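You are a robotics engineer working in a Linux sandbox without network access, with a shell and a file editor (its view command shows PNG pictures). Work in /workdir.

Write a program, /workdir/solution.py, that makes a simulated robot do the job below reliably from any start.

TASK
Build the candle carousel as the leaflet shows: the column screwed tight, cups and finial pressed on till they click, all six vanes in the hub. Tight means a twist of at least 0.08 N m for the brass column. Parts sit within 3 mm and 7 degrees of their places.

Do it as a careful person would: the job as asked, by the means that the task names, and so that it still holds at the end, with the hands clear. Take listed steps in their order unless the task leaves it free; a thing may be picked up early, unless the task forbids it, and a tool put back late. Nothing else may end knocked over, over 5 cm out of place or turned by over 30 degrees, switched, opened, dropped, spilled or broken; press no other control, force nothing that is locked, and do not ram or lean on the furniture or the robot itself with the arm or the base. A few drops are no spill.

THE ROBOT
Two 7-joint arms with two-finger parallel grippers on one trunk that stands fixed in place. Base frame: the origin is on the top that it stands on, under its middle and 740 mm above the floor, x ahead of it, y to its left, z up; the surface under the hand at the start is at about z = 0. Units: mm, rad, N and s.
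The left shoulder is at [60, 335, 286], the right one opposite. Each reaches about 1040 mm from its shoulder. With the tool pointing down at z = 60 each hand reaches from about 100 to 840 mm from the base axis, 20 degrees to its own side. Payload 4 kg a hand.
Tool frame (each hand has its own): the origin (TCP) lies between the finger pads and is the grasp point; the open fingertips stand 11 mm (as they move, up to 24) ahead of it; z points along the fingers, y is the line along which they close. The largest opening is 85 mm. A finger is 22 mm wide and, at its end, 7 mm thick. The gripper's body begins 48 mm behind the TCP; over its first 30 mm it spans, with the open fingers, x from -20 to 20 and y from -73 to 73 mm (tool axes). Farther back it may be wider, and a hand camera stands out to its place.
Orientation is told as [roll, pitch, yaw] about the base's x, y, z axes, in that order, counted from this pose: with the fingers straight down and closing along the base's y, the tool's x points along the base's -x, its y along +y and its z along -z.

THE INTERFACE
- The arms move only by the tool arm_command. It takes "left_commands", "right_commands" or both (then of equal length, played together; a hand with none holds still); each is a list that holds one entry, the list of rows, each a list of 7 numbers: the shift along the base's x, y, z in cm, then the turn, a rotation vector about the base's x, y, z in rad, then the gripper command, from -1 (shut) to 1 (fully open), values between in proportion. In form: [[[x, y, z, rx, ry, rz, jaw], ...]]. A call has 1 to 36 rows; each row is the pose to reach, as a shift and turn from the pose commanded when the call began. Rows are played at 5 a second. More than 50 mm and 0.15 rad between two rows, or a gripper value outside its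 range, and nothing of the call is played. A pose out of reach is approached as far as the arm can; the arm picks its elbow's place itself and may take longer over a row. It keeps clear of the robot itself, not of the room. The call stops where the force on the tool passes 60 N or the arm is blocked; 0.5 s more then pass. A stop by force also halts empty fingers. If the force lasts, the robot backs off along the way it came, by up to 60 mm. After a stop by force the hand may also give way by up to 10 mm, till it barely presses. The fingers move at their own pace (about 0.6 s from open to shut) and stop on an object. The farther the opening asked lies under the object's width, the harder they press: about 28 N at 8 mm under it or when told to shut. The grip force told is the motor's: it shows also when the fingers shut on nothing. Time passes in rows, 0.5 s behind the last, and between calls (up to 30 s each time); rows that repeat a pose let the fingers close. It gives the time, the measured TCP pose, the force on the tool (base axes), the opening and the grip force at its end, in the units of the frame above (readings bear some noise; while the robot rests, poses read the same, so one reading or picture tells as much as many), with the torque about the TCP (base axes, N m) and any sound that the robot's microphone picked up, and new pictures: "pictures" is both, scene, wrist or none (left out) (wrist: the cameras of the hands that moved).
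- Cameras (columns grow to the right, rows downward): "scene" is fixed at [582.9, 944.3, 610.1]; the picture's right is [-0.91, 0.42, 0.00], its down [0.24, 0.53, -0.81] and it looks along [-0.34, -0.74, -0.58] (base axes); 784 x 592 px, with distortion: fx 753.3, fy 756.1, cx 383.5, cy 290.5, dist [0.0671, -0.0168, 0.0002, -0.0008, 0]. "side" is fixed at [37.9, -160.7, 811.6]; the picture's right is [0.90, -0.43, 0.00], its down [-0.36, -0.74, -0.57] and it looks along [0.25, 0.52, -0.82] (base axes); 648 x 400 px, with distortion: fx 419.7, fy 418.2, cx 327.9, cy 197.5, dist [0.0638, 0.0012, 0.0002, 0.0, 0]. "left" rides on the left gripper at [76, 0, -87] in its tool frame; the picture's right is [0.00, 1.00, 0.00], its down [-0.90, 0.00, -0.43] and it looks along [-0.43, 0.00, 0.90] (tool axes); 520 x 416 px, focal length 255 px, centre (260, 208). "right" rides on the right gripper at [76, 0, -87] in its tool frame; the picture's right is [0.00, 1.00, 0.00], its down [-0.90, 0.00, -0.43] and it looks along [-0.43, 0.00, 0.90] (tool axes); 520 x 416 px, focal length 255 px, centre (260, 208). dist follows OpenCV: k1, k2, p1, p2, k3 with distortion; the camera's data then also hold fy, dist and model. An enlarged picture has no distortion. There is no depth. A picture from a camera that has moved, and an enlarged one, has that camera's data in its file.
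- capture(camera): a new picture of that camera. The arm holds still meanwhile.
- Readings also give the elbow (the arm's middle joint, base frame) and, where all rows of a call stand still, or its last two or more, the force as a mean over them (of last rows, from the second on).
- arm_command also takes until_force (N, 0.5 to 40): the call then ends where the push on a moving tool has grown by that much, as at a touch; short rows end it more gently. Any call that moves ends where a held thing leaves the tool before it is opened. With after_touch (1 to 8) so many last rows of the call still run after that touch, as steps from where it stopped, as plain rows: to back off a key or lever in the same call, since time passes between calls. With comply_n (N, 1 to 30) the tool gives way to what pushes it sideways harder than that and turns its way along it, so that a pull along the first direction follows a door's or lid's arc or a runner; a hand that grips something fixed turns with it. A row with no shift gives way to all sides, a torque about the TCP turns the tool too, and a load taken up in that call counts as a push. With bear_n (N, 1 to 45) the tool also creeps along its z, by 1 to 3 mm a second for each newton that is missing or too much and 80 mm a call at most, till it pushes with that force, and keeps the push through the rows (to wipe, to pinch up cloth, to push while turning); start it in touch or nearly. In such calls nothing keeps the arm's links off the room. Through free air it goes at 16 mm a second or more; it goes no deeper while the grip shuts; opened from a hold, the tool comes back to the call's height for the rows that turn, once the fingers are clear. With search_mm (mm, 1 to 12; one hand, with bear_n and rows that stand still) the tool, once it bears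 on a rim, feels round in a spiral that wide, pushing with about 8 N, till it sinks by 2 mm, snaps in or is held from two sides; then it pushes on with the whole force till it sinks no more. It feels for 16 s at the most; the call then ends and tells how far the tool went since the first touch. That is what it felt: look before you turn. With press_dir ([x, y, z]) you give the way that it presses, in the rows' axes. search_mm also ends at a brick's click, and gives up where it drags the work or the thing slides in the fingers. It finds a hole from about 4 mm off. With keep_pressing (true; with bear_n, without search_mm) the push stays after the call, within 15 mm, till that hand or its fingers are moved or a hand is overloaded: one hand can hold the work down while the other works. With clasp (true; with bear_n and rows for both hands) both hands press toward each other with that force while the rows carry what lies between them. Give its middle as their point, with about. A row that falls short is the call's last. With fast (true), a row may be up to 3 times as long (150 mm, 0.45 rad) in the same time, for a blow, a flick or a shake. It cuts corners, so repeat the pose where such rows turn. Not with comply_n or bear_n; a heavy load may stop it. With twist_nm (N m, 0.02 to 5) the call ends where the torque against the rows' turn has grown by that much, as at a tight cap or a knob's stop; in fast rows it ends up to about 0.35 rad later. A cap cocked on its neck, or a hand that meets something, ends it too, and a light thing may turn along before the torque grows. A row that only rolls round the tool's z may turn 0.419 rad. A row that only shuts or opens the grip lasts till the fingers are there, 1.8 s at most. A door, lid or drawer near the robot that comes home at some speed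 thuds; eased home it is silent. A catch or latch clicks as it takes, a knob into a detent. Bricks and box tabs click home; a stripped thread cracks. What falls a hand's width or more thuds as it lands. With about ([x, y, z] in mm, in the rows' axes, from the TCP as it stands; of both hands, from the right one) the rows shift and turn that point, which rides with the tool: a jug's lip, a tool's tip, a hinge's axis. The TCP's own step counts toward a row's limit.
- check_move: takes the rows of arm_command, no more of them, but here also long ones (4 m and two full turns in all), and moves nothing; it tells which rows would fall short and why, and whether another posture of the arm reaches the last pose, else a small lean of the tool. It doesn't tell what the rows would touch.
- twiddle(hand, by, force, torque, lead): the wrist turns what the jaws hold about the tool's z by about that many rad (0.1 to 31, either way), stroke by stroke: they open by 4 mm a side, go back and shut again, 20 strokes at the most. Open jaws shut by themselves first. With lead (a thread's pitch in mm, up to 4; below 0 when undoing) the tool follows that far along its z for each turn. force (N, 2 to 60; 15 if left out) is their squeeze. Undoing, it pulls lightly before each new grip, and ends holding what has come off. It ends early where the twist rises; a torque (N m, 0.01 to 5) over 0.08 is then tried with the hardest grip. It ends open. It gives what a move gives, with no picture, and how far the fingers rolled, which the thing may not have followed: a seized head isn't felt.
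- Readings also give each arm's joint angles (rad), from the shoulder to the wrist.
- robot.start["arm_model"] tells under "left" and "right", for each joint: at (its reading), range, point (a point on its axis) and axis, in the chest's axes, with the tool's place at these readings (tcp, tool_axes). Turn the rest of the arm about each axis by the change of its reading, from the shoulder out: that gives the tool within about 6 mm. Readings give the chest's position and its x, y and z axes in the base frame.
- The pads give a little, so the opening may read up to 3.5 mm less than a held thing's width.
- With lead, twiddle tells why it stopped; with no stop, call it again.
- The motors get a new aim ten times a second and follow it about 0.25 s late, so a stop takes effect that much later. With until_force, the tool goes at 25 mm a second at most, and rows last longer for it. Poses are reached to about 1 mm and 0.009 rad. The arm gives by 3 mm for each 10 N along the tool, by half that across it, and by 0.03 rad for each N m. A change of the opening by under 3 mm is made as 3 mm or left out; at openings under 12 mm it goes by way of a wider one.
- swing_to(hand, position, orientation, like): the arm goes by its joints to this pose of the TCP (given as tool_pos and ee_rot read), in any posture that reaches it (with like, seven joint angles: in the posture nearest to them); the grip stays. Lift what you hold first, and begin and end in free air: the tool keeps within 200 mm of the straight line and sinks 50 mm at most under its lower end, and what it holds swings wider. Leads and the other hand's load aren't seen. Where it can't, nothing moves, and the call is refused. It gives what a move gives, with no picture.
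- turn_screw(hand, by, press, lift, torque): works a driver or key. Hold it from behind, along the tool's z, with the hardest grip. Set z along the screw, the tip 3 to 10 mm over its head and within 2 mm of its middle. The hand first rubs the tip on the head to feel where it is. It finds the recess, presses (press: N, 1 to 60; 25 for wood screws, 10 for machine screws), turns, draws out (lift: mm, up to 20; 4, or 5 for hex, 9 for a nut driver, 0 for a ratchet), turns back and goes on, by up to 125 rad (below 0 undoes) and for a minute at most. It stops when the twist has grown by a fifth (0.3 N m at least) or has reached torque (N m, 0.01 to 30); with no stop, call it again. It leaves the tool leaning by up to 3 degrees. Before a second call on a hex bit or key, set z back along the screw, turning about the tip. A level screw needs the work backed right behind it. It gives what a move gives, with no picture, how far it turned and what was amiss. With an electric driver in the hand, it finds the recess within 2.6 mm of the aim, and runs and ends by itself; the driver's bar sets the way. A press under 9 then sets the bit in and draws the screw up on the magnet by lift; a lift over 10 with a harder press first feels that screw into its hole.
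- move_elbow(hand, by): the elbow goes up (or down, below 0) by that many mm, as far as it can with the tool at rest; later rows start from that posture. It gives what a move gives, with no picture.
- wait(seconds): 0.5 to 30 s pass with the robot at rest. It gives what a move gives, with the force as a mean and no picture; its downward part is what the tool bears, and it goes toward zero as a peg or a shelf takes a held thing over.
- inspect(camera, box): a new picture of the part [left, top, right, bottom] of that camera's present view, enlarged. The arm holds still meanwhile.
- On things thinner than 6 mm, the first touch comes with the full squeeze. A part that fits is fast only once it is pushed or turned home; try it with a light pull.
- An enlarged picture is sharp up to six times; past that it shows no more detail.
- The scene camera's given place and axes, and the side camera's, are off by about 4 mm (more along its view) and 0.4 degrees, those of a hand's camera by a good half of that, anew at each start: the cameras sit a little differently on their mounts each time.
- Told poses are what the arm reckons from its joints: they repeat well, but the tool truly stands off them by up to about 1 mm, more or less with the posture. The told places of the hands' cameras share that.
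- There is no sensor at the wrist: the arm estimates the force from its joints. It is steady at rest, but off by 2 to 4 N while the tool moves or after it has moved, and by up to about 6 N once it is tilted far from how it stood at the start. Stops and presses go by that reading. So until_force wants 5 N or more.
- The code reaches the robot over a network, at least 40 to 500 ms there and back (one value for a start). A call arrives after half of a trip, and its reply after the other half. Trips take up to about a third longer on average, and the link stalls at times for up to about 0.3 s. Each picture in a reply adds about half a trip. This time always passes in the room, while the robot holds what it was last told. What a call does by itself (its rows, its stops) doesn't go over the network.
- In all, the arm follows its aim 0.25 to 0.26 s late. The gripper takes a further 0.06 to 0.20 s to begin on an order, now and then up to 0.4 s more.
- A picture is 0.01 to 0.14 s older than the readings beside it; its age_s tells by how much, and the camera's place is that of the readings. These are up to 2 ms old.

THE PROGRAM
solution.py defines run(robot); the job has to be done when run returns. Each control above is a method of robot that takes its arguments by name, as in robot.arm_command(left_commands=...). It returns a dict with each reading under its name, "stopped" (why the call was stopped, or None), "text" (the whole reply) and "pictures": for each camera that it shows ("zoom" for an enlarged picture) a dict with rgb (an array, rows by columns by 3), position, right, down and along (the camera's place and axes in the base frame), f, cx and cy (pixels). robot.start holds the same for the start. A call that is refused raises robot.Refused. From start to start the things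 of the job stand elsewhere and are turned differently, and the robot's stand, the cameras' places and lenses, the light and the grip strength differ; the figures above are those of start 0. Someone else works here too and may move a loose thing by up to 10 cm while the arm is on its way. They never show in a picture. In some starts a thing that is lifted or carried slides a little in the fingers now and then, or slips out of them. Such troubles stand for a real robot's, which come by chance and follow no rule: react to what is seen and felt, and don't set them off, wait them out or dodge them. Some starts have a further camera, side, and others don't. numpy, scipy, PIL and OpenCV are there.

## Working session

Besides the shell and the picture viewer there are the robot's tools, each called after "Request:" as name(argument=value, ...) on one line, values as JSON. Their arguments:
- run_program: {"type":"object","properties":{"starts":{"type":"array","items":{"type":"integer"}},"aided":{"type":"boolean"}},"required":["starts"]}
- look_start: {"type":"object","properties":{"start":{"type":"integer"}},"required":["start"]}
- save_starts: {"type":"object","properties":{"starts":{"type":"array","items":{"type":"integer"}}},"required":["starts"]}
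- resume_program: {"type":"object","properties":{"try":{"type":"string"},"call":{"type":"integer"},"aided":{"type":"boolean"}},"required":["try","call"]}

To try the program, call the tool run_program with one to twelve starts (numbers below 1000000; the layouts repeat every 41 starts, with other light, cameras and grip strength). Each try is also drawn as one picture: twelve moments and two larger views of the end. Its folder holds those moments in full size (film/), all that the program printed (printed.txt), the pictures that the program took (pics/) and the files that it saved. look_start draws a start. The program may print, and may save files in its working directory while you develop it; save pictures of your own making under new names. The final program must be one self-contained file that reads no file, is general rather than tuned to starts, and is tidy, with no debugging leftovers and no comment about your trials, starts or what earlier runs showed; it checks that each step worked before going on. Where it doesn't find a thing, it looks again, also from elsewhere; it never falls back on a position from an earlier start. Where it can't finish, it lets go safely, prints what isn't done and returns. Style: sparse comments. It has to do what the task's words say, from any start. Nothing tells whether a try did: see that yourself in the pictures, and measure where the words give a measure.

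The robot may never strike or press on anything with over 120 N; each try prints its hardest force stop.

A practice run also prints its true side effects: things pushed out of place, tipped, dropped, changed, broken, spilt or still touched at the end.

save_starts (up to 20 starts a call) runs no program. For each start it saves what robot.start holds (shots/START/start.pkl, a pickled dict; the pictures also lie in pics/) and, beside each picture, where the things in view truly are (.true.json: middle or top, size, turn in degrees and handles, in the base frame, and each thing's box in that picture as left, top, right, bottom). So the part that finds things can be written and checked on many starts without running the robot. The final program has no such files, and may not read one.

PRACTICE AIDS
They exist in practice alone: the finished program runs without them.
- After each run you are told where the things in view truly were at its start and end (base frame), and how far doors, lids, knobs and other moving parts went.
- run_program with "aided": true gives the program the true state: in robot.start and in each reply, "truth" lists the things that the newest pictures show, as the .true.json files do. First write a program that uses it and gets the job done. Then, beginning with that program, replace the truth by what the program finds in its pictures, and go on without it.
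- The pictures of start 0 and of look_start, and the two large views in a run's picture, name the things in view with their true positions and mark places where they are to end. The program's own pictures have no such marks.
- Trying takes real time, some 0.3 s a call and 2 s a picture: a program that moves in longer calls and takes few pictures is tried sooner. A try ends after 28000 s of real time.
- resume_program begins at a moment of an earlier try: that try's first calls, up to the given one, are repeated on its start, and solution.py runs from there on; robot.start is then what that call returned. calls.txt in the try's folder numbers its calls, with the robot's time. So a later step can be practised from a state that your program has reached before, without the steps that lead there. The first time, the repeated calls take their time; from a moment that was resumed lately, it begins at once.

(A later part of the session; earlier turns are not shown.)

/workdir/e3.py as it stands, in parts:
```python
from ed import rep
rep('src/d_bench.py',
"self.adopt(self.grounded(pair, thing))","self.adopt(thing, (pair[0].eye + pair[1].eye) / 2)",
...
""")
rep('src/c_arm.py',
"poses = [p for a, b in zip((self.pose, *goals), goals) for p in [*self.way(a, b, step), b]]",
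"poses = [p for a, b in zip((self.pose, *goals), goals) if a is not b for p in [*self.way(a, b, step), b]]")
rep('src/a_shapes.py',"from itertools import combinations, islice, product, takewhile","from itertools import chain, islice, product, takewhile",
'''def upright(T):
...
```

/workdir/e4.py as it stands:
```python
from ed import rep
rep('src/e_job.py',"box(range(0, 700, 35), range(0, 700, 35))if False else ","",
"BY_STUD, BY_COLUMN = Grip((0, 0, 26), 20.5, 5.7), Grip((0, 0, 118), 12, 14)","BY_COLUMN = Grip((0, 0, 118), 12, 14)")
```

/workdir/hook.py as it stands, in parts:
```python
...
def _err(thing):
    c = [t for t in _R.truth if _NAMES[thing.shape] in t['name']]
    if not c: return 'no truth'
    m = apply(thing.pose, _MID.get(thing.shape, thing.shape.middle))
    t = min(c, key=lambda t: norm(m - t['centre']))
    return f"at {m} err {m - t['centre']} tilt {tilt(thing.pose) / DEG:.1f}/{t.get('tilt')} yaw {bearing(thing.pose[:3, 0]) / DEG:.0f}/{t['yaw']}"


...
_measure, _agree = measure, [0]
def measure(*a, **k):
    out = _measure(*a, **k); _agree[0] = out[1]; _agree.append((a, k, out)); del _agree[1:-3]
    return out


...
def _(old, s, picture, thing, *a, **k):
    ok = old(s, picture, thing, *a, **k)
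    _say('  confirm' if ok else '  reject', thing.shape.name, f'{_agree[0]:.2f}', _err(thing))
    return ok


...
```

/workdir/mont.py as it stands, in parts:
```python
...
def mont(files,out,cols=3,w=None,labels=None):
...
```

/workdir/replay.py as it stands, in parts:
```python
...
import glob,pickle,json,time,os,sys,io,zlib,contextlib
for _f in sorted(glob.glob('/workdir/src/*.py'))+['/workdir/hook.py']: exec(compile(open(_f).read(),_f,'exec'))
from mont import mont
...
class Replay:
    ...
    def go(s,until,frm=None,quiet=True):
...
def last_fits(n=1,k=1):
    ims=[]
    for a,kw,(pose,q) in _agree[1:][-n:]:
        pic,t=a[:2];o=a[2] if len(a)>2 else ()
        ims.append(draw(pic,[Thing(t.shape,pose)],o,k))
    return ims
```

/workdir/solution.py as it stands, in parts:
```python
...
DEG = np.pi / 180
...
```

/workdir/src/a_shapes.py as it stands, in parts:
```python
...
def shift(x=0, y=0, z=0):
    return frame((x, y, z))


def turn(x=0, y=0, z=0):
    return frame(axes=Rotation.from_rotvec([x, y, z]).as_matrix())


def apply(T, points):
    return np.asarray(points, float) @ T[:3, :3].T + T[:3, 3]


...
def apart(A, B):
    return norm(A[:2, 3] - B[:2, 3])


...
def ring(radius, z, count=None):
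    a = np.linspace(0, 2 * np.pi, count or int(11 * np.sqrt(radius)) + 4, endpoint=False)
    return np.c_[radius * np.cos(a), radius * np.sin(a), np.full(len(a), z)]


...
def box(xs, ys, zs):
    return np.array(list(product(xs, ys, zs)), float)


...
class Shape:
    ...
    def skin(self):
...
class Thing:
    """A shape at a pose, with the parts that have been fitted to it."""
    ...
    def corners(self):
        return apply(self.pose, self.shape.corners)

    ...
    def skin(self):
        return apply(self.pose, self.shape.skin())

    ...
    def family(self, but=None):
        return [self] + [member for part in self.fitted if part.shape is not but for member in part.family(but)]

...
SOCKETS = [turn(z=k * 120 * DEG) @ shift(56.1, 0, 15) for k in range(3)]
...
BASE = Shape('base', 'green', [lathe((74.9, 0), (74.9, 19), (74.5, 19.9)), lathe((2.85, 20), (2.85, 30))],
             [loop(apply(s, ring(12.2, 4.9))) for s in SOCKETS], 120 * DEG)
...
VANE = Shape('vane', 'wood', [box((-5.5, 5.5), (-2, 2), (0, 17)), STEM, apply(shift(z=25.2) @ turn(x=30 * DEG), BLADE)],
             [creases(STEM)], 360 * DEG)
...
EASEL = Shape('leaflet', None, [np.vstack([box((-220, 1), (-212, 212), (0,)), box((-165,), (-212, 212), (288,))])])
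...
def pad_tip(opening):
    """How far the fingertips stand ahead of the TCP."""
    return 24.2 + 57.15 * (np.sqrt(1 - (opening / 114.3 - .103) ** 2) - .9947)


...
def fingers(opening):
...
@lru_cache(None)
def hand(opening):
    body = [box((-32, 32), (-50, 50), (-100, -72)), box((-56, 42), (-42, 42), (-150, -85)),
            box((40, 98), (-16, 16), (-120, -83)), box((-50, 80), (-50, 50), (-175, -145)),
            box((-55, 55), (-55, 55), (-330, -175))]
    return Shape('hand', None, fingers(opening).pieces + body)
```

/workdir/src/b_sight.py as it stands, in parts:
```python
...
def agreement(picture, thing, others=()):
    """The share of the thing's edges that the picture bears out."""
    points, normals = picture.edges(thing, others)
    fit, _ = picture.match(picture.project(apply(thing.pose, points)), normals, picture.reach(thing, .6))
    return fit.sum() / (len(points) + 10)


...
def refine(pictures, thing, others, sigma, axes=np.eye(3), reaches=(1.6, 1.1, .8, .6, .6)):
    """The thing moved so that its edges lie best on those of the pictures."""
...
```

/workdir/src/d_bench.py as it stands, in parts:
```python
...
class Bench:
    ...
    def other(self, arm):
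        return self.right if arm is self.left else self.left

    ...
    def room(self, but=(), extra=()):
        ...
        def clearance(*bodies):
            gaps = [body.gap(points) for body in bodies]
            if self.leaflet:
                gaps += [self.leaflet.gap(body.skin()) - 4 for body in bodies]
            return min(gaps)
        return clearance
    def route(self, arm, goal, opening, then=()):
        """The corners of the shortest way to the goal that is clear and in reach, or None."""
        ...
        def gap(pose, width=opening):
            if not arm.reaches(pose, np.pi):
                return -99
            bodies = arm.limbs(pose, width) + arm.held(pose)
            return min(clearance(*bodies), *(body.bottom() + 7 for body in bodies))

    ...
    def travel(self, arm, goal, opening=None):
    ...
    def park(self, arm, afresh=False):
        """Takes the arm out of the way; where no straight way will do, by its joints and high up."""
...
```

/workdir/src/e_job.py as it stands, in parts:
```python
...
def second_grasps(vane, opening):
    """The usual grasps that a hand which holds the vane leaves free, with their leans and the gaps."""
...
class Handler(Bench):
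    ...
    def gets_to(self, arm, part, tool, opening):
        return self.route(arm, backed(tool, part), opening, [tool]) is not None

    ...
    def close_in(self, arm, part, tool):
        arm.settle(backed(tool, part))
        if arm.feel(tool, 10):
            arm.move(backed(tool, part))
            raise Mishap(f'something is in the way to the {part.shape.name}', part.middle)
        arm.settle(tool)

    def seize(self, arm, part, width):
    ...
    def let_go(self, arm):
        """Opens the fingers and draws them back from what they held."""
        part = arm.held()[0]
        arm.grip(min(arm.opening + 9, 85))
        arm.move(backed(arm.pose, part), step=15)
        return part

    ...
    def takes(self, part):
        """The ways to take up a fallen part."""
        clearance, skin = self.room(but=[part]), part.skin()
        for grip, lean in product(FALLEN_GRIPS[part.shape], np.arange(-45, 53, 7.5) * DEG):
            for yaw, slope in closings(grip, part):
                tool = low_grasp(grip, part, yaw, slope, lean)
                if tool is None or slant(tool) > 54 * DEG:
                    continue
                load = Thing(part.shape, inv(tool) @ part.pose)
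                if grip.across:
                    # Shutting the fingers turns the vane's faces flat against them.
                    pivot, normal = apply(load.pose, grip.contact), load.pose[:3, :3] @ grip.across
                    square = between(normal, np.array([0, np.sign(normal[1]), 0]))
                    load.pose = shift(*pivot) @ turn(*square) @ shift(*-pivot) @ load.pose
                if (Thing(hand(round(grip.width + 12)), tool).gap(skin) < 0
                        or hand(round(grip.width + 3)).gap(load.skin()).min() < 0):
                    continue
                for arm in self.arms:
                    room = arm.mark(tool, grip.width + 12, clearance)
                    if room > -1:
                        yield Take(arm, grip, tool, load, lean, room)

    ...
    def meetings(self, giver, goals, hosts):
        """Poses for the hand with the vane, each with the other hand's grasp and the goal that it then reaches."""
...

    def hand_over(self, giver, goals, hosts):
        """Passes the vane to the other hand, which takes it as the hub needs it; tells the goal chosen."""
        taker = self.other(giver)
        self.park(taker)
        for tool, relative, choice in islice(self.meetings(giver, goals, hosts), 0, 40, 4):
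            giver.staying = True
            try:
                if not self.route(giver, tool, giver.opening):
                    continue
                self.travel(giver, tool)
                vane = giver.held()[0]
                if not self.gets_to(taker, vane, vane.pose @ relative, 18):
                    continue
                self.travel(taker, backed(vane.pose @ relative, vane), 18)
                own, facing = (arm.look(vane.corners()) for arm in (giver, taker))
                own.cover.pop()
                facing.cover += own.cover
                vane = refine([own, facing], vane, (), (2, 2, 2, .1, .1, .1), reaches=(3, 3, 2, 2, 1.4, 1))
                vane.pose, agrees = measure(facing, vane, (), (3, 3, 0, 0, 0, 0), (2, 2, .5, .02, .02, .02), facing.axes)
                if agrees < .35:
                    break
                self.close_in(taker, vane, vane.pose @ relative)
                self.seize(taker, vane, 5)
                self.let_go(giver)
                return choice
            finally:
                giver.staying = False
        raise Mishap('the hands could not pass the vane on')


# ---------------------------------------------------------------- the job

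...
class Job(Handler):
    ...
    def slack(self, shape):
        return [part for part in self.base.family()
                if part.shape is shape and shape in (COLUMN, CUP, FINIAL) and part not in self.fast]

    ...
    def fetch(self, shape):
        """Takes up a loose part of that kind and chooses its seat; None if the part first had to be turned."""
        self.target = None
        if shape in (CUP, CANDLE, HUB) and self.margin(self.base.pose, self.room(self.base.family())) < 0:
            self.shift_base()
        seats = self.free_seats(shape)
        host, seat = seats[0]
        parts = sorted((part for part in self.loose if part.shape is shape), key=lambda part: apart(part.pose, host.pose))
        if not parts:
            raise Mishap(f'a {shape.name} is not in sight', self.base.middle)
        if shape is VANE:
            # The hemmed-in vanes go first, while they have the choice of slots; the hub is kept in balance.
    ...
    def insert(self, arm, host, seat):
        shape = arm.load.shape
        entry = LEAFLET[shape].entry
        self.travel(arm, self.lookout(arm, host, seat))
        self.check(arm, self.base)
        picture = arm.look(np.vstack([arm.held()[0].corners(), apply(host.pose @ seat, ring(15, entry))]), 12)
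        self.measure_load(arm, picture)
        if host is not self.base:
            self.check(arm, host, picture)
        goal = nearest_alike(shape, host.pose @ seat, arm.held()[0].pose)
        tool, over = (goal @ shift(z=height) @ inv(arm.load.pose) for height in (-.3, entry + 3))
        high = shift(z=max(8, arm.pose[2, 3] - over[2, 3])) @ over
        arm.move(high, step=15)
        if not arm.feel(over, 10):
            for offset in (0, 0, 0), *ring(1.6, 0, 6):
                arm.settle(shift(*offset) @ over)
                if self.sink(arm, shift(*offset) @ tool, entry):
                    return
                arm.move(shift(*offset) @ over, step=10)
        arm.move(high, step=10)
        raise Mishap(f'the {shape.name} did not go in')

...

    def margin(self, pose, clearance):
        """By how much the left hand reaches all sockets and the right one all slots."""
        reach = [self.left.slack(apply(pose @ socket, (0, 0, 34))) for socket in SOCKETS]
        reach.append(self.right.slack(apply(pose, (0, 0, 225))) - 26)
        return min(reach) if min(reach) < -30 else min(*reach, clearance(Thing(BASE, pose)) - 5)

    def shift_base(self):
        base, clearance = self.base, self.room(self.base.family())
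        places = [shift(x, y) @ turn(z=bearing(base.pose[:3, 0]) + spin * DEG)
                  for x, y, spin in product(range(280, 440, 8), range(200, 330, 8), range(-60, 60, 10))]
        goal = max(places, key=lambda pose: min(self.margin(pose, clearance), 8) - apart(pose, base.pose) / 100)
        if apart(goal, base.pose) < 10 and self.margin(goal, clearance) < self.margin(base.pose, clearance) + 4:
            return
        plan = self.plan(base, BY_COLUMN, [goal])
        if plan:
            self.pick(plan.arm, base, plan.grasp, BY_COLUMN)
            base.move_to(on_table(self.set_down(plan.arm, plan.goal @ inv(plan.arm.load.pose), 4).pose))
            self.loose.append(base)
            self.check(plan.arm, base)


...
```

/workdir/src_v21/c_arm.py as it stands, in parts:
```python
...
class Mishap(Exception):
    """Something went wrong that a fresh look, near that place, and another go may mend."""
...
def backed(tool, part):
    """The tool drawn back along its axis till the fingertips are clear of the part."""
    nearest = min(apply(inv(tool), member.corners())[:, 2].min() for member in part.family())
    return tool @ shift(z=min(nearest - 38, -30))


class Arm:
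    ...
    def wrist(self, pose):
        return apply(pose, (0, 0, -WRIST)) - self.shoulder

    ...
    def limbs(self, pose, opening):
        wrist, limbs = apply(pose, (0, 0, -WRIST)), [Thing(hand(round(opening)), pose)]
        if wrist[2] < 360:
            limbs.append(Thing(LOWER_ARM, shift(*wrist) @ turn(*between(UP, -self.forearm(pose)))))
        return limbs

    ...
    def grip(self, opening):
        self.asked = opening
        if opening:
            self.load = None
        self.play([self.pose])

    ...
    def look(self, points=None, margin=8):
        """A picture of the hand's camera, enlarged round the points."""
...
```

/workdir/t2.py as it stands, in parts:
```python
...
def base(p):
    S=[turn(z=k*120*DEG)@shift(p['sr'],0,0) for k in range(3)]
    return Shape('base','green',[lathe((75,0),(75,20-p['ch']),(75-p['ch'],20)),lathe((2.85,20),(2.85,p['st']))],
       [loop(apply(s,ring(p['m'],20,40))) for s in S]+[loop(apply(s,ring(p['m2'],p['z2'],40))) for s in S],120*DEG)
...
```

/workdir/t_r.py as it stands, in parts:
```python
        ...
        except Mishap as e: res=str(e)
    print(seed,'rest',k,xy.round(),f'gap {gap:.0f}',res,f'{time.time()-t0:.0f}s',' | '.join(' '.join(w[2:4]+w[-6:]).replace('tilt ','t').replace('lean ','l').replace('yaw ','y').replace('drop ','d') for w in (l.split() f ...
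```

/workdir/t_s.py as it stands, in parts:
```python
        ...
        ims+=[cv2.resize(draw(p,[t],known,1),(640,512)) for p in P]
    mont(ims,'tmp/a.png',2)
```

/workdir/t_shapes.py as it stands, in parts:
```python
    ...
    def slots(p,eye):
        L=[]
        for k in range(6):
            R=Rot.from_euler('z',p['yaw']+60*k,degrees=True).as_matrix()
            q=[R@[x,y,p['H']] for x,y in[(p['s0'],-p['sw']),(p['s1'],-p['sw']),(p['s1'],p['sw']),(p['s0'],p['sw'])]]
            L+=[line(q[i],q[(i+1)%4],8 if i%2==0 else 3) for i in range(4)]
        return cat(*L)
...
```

View /workdir/runs/021_start9/film.png

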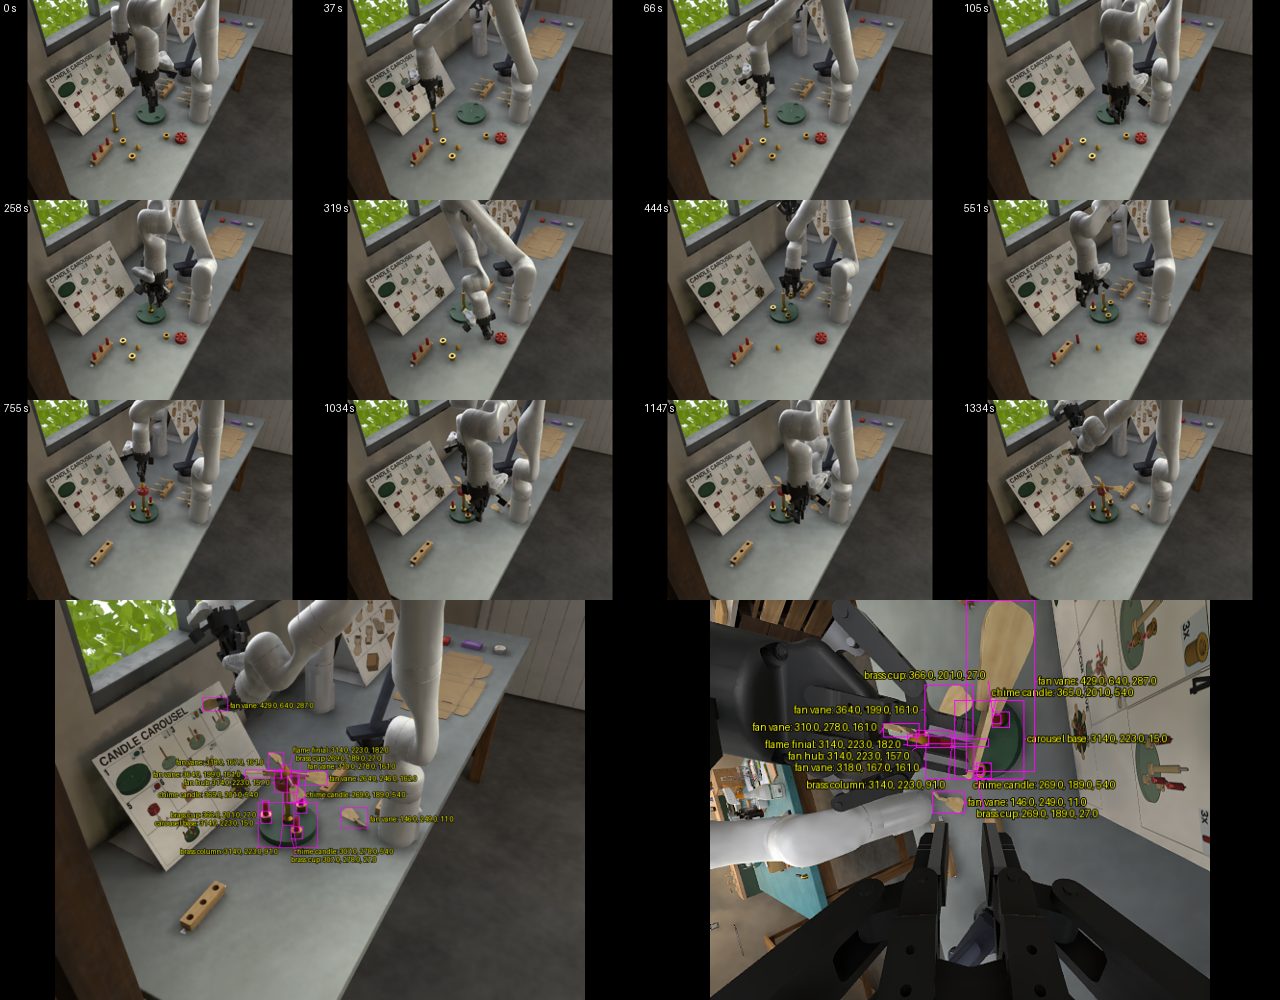

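```bash
cd /workdir; cat > /tmp/e.py <<'EOF'
import sys; sys.path.insert(0,'/workdir'); from ed import rep
rep('src/a_shapes.py',
"""def hand(opening):
    body =""","""def hand(opening, filled=False):
    \"\"\"The hand up to the wrist; if filled, with the space that the pads shut on.\"\"\"
    between_pads = [box((-11, 11), (-opening / 2 - 1, opening / 2 + 1), (-48, pad_tip(opening)))] * filled
    body =""",
"fingers(opening).pieces + body)","fingers(opening).pieces + between_pads + body)")
rep('src/c_arm.py',"[Thing(hand(round(opening)), pose)]\n        if wrist","[Thing(hand(round(opening), True), pose)]\n        if wrist")
rep('src/d_bench.py',
"""                gaps += [self.leaflet.gap(body.skin()) - 4 for body in bodies]
""","""                # Behind the leaflet there may be a wall.
                gaps += [self.leaflet.gap(body.skin()) - 4 for body in bodies]
                gaps += [apply(inv(self.leaflet.pose), body.corners())[:, 0].min() - EASEL.low[0] for body in bodies]
""")
s=open('/workdir/src/e_job.py').read()
a=s.index('    def hand_over'); b=s.index('# ---------------------------------------------------------------- the job')
s=s[:a]+'''    def meet(self, giver, goals, hosts):
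        """Brings the hands together; tells the other hand's grasp and the goal chosen."""
        taker = self.other(giver)
        for tool, relative, choice in islice(self.meetings(giver, goals, hosts), 0, 60, 4):
            if self.route(giver, tool, giver.opening):
                self.travel(giver, tool)
                vane = giver.held()[0]
                if self.gets_to(taker, vane, vane.pose @ relative, 18):
                    self.travel(taker, backed(vane.pose @ relative, vane), 18)
                    return relative, choice
        raise Mishap('the hands could not meet')

    def measure_between(self, giver, taker):
        """Finds with both cameras how the vane lies in the giving hand."""
        held, pads = giver.held()[0], giver.pose @ shift(z=19)
        own, facing = pictures = [arm.look(held.corners(), 20) for arm in (giver, taker)]
        own.cover.pop()
        facing.cover += own.cover
        starts = [pads @ shift(x) @ turn(a, b) @ inv(pads) @ held.pose
                  for x, a, b in product((0, -5, 5), (0, -.17, .17), (0, -.17, .17, -.35, .35))]
        fits = [refine(pictures, Thing(VANE, pose), (), (2, 2, 2, .1, .1, .1), reaches=(3, 2, 1.4, 1)) for pose in starts]
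        vane = max(fits, key=lambda fit: agreement(own, fit) + agreement(facing, fit))
        pose, agrees = measure(facing, vane, (), (3, 3, 0, 0, 0, 0), (2, 2, .5, .02, .02, .02), facing.axes)
        if agrees < .4:
            raise Mishap('the vane lies askew in the fingers')
        giver.load.pose = inv(giver.pose) @ pose

    def hand_over(self, giver, goals, hosts):
        """Passes the vane to the other hand, which takes it as the hub needs it; tells the goal chosen."""
        taker = self.other(giver)
        giver.staying = True
        try:
            for _ in range(3):
                self.park(taker)
                relative, choice = self.meet(giver, goals, hosts)
                self.measure_between(giver, taker)
                vane = giver.held()[0]
                free = any(np.allclose(relative, other) for other, _, _ in second_grasps(giver.load, giver.opening))
                if free and norm(taker.wrist(backed(vane.pose @ relative, vane)) - taker.wrist(taker.pose)) < 45:
                    self.close_in(taker, vane, vane.pose @ relative)
                    self.seize(taker, vane, 5)
                    self.let_go(giver)
                    return choice
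        finally:
            giver.staying = False
        raise Mishap('the hands could not pass the vane on')


'''+s[b:]
open('/workdir/src/e_job.py','w').write(s)
rep('src/e_job.py',
"""                if grip.across:
                    # Shutting the fingers turns the vane's faces flat against them.
""","""                if grip.width < 5:
                    # Shutting the fingers turns a broad face flat against them.
""",
"self.margin(self.base.pose, self.room(self.base.family())) < 0:","self.margin(self.base.pose) < 0:",
"""    def margin(self, pose, clearance):
        \"\"\"By how much the left hand reaches all sockets and the right one all slots.\"\"\"
        reach = [self.left.slack(apply(pose @ socket, (0, 0, 34))) for socket in SOCKETS]
        reach.append(self.right.slack(apply(pose, (0, 0, 225))) - 26)
        return min(reach) if min(reach) < -30 else min(*reach, clearance(Thing(BASE, pose)) - 5)
""","""    def margin(self, pose):
        \"\"\"By how much the left hand reaches all sockets and the right one all slots.\"\"\"
        reach = [self.left.slack(apply(pose @ socket, (0, 0, 34))) for socket in SOCKETS]
        return min(*reach, self.right.slack(apply(pose, (0, 0, 225))) - 26)
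""",
"""        goal = max(places, key=lambda pose: min(self.margin(pose, clearance), 8) - apart(pose, base.pose) / 100)
        if apart(goal, base.pose) < 10 and self.margin(goal, clearance) < self.margin(base.pose, clearance) + 4:
            return
""","""
        def merit(pose):
            reach = self.margin(pose)
            room = clearance(Thing(BASE, pose)) - 5 if reach > -30 else 0
            return min(reach, room, 8) - apart(pose, base.pose) / 100

        goal = max(places, key=merit)
        if merit(goal) < self.margin(base.pose) + 4:
            return
""",
"""            for offset in (0, 0, 0), *ring(1.6, 0, 6):
""","""            for offset in [(0, 0, 0), *ring(1.6, 0, 6)][:7 if arm.misses > 1 else 1]:
""")
EOF
python /tmp/e.py; cat > /tmp/d.py <<'EOF'
exec(open('/workdir/replay.py').read())
# re-measure the recorded meetings
import re
for run in ('021_start4','021_start22','021_start9','021_start15'):
    R=Replay(run)
    for i in range(len(R.log)-1):
        a,b=R.log[i],R.log[i+1]
        if a[0]==b[0]=='inspect' and a[1]['camera']!=b[1]['camera']:
            print(run,i,a[1]['camera'])
EOF
python /tmp/d.py
```

```text
021_start4 923 left
021_start4 982 left
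021_start4 1036 left
021_start22 1165 right
021_start22 1225 right
021_start22 1285 right
021_start22 1343 right
021_start22 1400 right
021_start9 692 right
021_start9 748 right
021_start15 1076 right
021_start15 1135 right
```

```bash
cd /workdir; cp solution.py tmp/sol021.py; cat > /tmp/d.py <<'EOF'
src=open('/workdir/replay.py').read().replace("sorted(glob.glob('/workdir/src/*.py'))+['/workdir/hook.py']","['/workdir/tmp/sol021.py']")
exec(src);_DROPS={}
s=open('/workdir/src/e_job.py').read();a=s.index('    def measure_between');b=s.index('    def hand_over')
import textwrap;exec(textwrap.dedent(s[a:b]));ims=[]
for run,i,side in [('021_start4',923,'left'),('021_start4',982,'left'),('021_start22',1165,'right'),('021_start22',1225,'right'),('021_start22',1343,'right'),('021_start9',692,'right'),('021_start9',748,'right'),('021_start15',1076,'right')]:
    R=Replay(run);job=R.go(i-1);g=getattr(job,side);R.i=i-1;R.until=1e9;t0=time.time()
    before=g.load.pose.copy()
    try: measure_between(job,g,job.other(g))
    except Mishap as e: print(e)
    print(run,i,f'{_agree[0]:.2f}',_err(g.held()[0]),Rotation.from_matrix((g.load.pose@inv(before))[:3,:3]).as_rotvec()/DEG,f'{time.time()-t0:.0f}s')
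    ims+=[cv2.resize(im,(400,320)) for im in last_fits(1)]
mont(ims,'tmp/a.png',4)
EOF
python /tmp/d.py
```

```text
021_start4 923 0.63 at [228.2 196.2 218.1] err [0.2 0.2 0.1] tilt 44.1/45 yaw 84/85.0 [ 8.3 -0.9  0.3] 2s
021_start4 982 0.71 at [351.4  63.8 283. ] err [-0.6  0.8  0. ] tilt 45.3/46 yaw 167/167.0 [-8.3  0.4 -0.3] 2sTraceback (most recent call last):
  File "/tmp/d.py", line 7, in <module>
    before=g.load.pose.copy()
           ^^^^^^^^^^^
AttributeError: 'NoneType' object has no attribute 'pose'
```

View /workdir/tmp/a.png

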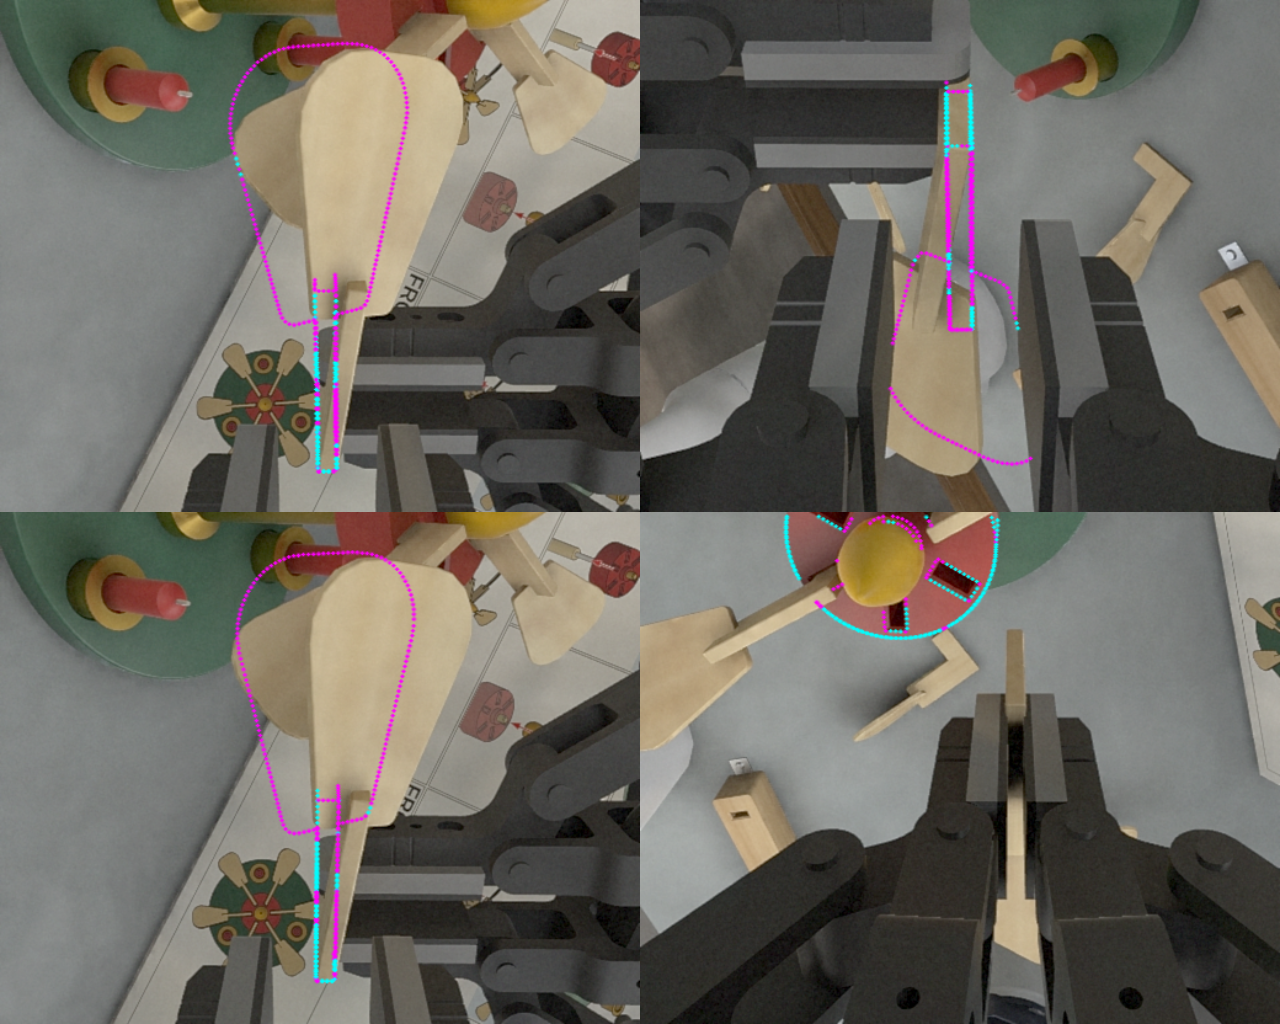

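```bash
cd /workdir; sed -i "s/    R=Replay(run);job=R.go(i-1)/    LEAFLET.pop(CANDLE,0);R=Replay(run);job=R.go(i-1)/" /tmp/d.py; python /tmp/d.py
```

```text
021_start4 923 0.63 at [228.2 196.2 218.1] err [0.2 0.2 0.1] tilt 44.1/45 yaw 84/85.0 [ 8.3 -0.9  0.3] 2s
021_start4 982 0.71 at [351.4  63.8 283. ] err [-0.6  0.8  0. ] tilt 45.3/46 yaw 167/167.0 [-8.3  0.4 -0.3] 2s
021_start22 1165 0.80 at [274.9 197.1 228.8] err [ 1.9  0.1 -0.2] tilt 62.8/64 yaw 96/94.0 [ 0.5 -0.1 -1.7] 2s
021_start22 1225 0.73 at [270.3 124.1 220. ] err [1.3 0.1 0. ] tilt 44.8/45 yaw -97/-98.0 [10.4 -0.4 -1.4] 2sTraceback (most recent call last):
  File "/tmp/d.py", line 7, in <module>
    before=g.load.pose.copy()
           ^^^^^^^^^^^
AttributeError: 'NoneType' object has no attribute 'pose'
```

View /workdir/tmp/a.png

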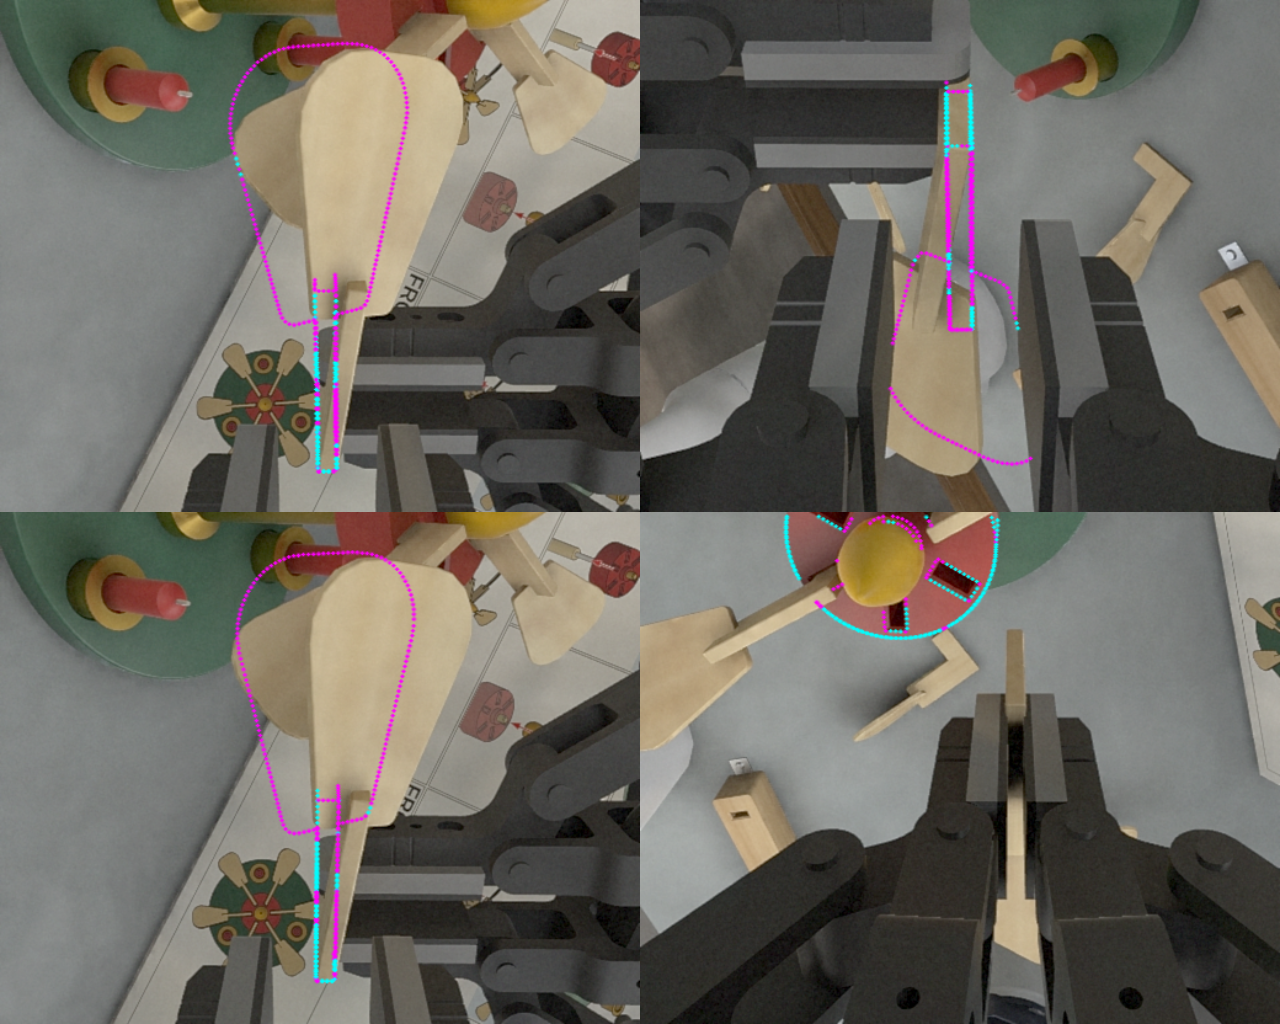

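```bash
cd /workdir; for s in 4 15 22 9; do echo == $s; grep "DROP\|STRAY\|RELAY\|PUT \|got\|SHOVE\|MISHAP\|reject\|ROUTE" runs/021_start$s/log.txt | sed '/DROP vane/,$d' | grep -v "slipped\|PUT base" | cut -c1-150 | sed 's/ at \[[^]]*\] err/ err/' | head -32; done
```

```text
== 4
[206 415s] DROP cup at [435.3 371.6 128.8]
[215 432s]   reject cup 0.19 err [-2.6  1.6  0. ] tilt 0.0/82 yaw 0/175.0
[225 438s]   STRAY cup 0.51 bottom 0.6 up [-0.8  0.5  0.1] err [-0.4  0.1  1.1] tilt 82.2/82 yaw -23/175.0
[225 438s] RELAY cup  
[242 468s]   got 27.6
[242 468s] PUT cup [385.  420.   14.4] tilt 15 drop -0.0 lean 45
[306 570s] DROP candle at [469.4 326.9 102.4]
[324 587s]   STRAY candle 0.78 bottom 1.0 up [-0. -0.  1.] err [-0.6 -0.5  1.1] tilt 0.6/0 yaw 61/-93.0
[370 654s] DROP candle at [528. 407.  92.]
[388 672s]   STRAY candle 0.68 bottom 21.3 up [0.6 0.8 0. ] err [-0.6 -0.8  0. ] tilt 89.6/90 yaw -42/137.0
[418 718s] RELAY candle  
[434 745s]   got 12.9
[434 745s] PUT candle [385.  455.   28.8] tilt 3 drop -0.0 lean 49
[458 776s]   STRAY candle 0.69 bottom -0.5 up [-0.  0.  1.] err [-0.1 -0.7 -0.4] tilt 0.1/0 yaw 86/108.0
[502 841s] DROP hub at [228.6 393.2  97.9]
[552 911s] DROP finial at [294.2 386.4 119.2]
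== 15
[14 13s]   reject base 0.41 err [-0.3  2.3  0. ] tilt 0.0/0 yaw 0/-132.0
[19 13s]   reject base 0.14 err [-17.6  13.1   0. ] tilt 0.0/0 yaw 0/-132.0
[19 13s]   reject base 0.06 err [19.3 -7.7  0. ] tilt 0.0/0 yaw 0/-132.0
[34 28s]   reject vane 0.07 err [ 26.7 -27.9   0.1] tilt 2.0/2 yaw 130/-45.0
[246 452s] DROP candle at [487.1 348.9  96.8]
[264 468s]   STRAY candle 0.79 bottom 0.3 up [ 0. -0.  1.] err [1.1 0.6 0.3] tilt 0.3/0 yaw 36/-115.0
[279 490s] DROP candle at [442.1 296.4 101.4]
[296 504s]   STRAY candle 0.70 bottom 0.7 up [1.  0.1 0. ] err [1.3 0.3 0.7] tilt 88.9/90 yaw -36/134.0
[352 585s] RELAY candle  
[369 608s]   got 12.8
[369 608s] PUT candle [455.  350.    6.8] tilt 90 drop 0.3 lean 0
[392 639s]   STRAY candle 0.71 bottom 0.4 up [-1.  -0.2  0. ] err [0.3 1.2 1.4] tilt 89.0/90 yaw -26/-30.0
[392 639s] RELAY candle  
[411 668s]   got 12.8
[411 668s] PUT candle [420.  385.   28.8] tilt 3 drop 0.0 lean 49
[435 702s]   STRAY candle 0.79 bottom -0.4 up [ 0. -0.  1.] err [ 0.6  0.2 -0.4] tilt 0.3/0 yaw 43/-163.0
[485 770s] DROP hub at [288.6 387.1 114.8]
[541 844s] DROP finial at [315.8 437.1 111.7]
[549 855s]   reject finial 0.23 err [ 0.1 -3.3  8. ] tilt 0.0/111 yaw 0/2.0
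[561 861s]   STRAY finial 0.56 bottom -0.7 up [-0.3  0.9 -0.4] err [ 0.3  0.1 -0.1] tilt 114.4/111 yaw -176/2.0
[561 861s] RELAY finial  
[563 868s] SHOVE finial
[580 908s]   reject finial 0.18 err [ 0.  -4.3  8. ] tilt 0.0/111 yaw 0/2.0
[592 914s]   STRAY finial 0.60 bottom -0.7 up [ 0.4  0.9 -0.2] err [ 0.6 -0.2  0.2] tilt 103.8/111 yaw 172/2.0
[592 914s] RELAY finial  
[594 922s] SHOVE finial
[608 946s]   reject finial 0.27 err [ 5.8 -3.4  8. ] tilt 0.0/111 yaw 0/2.0
[620 952s]   STRAY finial 0.59 bottom 0.6 up [-0.8  0.5 -0.4] err [1.5 0.1 1.2] tilt 110.6/111 yaw -96/2.0
[620 952s] RELAY finial  
[620 952s] SHOVE finial
[634 981s]   reject finial 0.26 err [ 5.7 -3.7  8. ] tilt 0.0/111 yaw 0/2.0
[646 987s]   STRAY finial 0.56 bottom -1.8 up [ 0.  -1.  -0.3] err [ 1.3 -0.3 -1. ] tilt 107.1/111 yaw 55/2.0
== 22
[105 246s] DROP cup at [400.2 289.2  76.2]
[113 258s]   reject cup 0.20 err [-2.7  1.9  0. ] tilt 0.0/180 yaw 0/-147.0
[123 262s]   STRAY cup 0.49 bottom 0.4 up [ 0.1  0.  -1. ] err [-0.8  0.5  1.5] tilt 175.3/180 yaw -66/-147.0
[204 374s] RELAY cup  
[220 395s]   got 21.4
[220 395s] PUT cup [420. 315.  14.] tilt 90 drop -0.0 lean 45
[236 422s]   reject cup 0.19 err [1.3 0.4 0. ] tilt 0.0/82 yaw 0/-118.0
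[246 425s]   STRAY cup 0.48 bottom 0.2 up [-1.   0.3  0.1] err [0.1 0.  0.7] tilt 82.8/82 yaw 6/-118.0
[246 425s] RELAY cup  
[287 484s] DROP cup at [409.6 321.1  65.6]
[348 565s] DROP candle at [514.6 379.9  90.7]
[366 579s]   STRAY candle 0.67 bottom 14.2 up [ 0.5 -0.5  0.7] err [-0.1  0.1 -0.9] tilt 47.1/48 yaw -74/-146.0
[405 634s]   reject candle 0.09 err [-33.1 -30.2  -0. ] tilt 0.0/0 yaw 0/-135.0
[405 634s] MISHAP the candle is not where it was
[422 648s]   STRAY candle 0.73 bottom 19.5 up [-0.3 -0.2  0.9] err [ 0.8 -0.7 -0.3] tilt 21.9/24 yaw -68/-39.0
[437 673s] NO ROUTE left [325.  252.3 132.6]
[452 697s]   reject candle 0.27 err [25.9 71.7 -2.8] tilt 21.9/0 yaw -68/-59.0
[452 697s] MISHAP the candle is not where it was
[468 710s]   STRAY candle 0.47 bottom 17.9 up [-0.8  0.5  0. ] err [ 1.1 -0.9 -2.4] tilt 89.7/90 yaw 4/4.0
[485 737s] NO ROUTE left [288.6 201.1 132.2]
[524 792s] RELAY candle  
[539 801s]   reject candle 0.24 err [-71.2 -14.1   0.5] tilt 90.0/90 yaw 4/-57.0
[539 801s] MISHAP the candle is not where it was
[557 819s]   STRAY candle 0.64 bottom 19.3 up [1.  0.2 0. ] err [-0.6  0.5 -0. ] tilt 89.7/90 yaw -55/-57.0
[575 846s] NO ROUTE left [400.5 223.7 131.7]
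[584 863s] RELAY candle  
[593 874s]   reject candle 0.09 err [  7.2 -51.4 -27.5] tilt 90.0/0 yaw -57/42.0
[593 874s] MISHAP the candle is not where it was
[611 890s]   STRAY candle 0.69 bottom 21.6 up [-0.8  0.6  0. ] err [-1.3  0.9  2.4] tilt 89.4/90 yaw -107/-106.0
[631 921s] NO ROUTE left [328.8 257.  132.3]
[634 926s] MISHAP it found no way there; nothing moved
[662 953s]   STRAY candle 0.63 bottom 18.2 up [-0.6  0.8  0. ] err [-0.1 -1.4 -1.9] tilt 89.2/90 yaw 156/156.0
== 9
[43 47s] DROP column at [408.7 280.5 141.8]
[303 535s] DROP candle at [467.6 371.  101.2]
[324 559s]   STRAY candle 0.77 bottom 0.2 up [ 0. -0.  1.] err [-1.3 -0.1  0.2] tilt 0.2/0 yaw -52/-174.0
[430 706s] DROP finial at [399.1 439.6  45.5]
```

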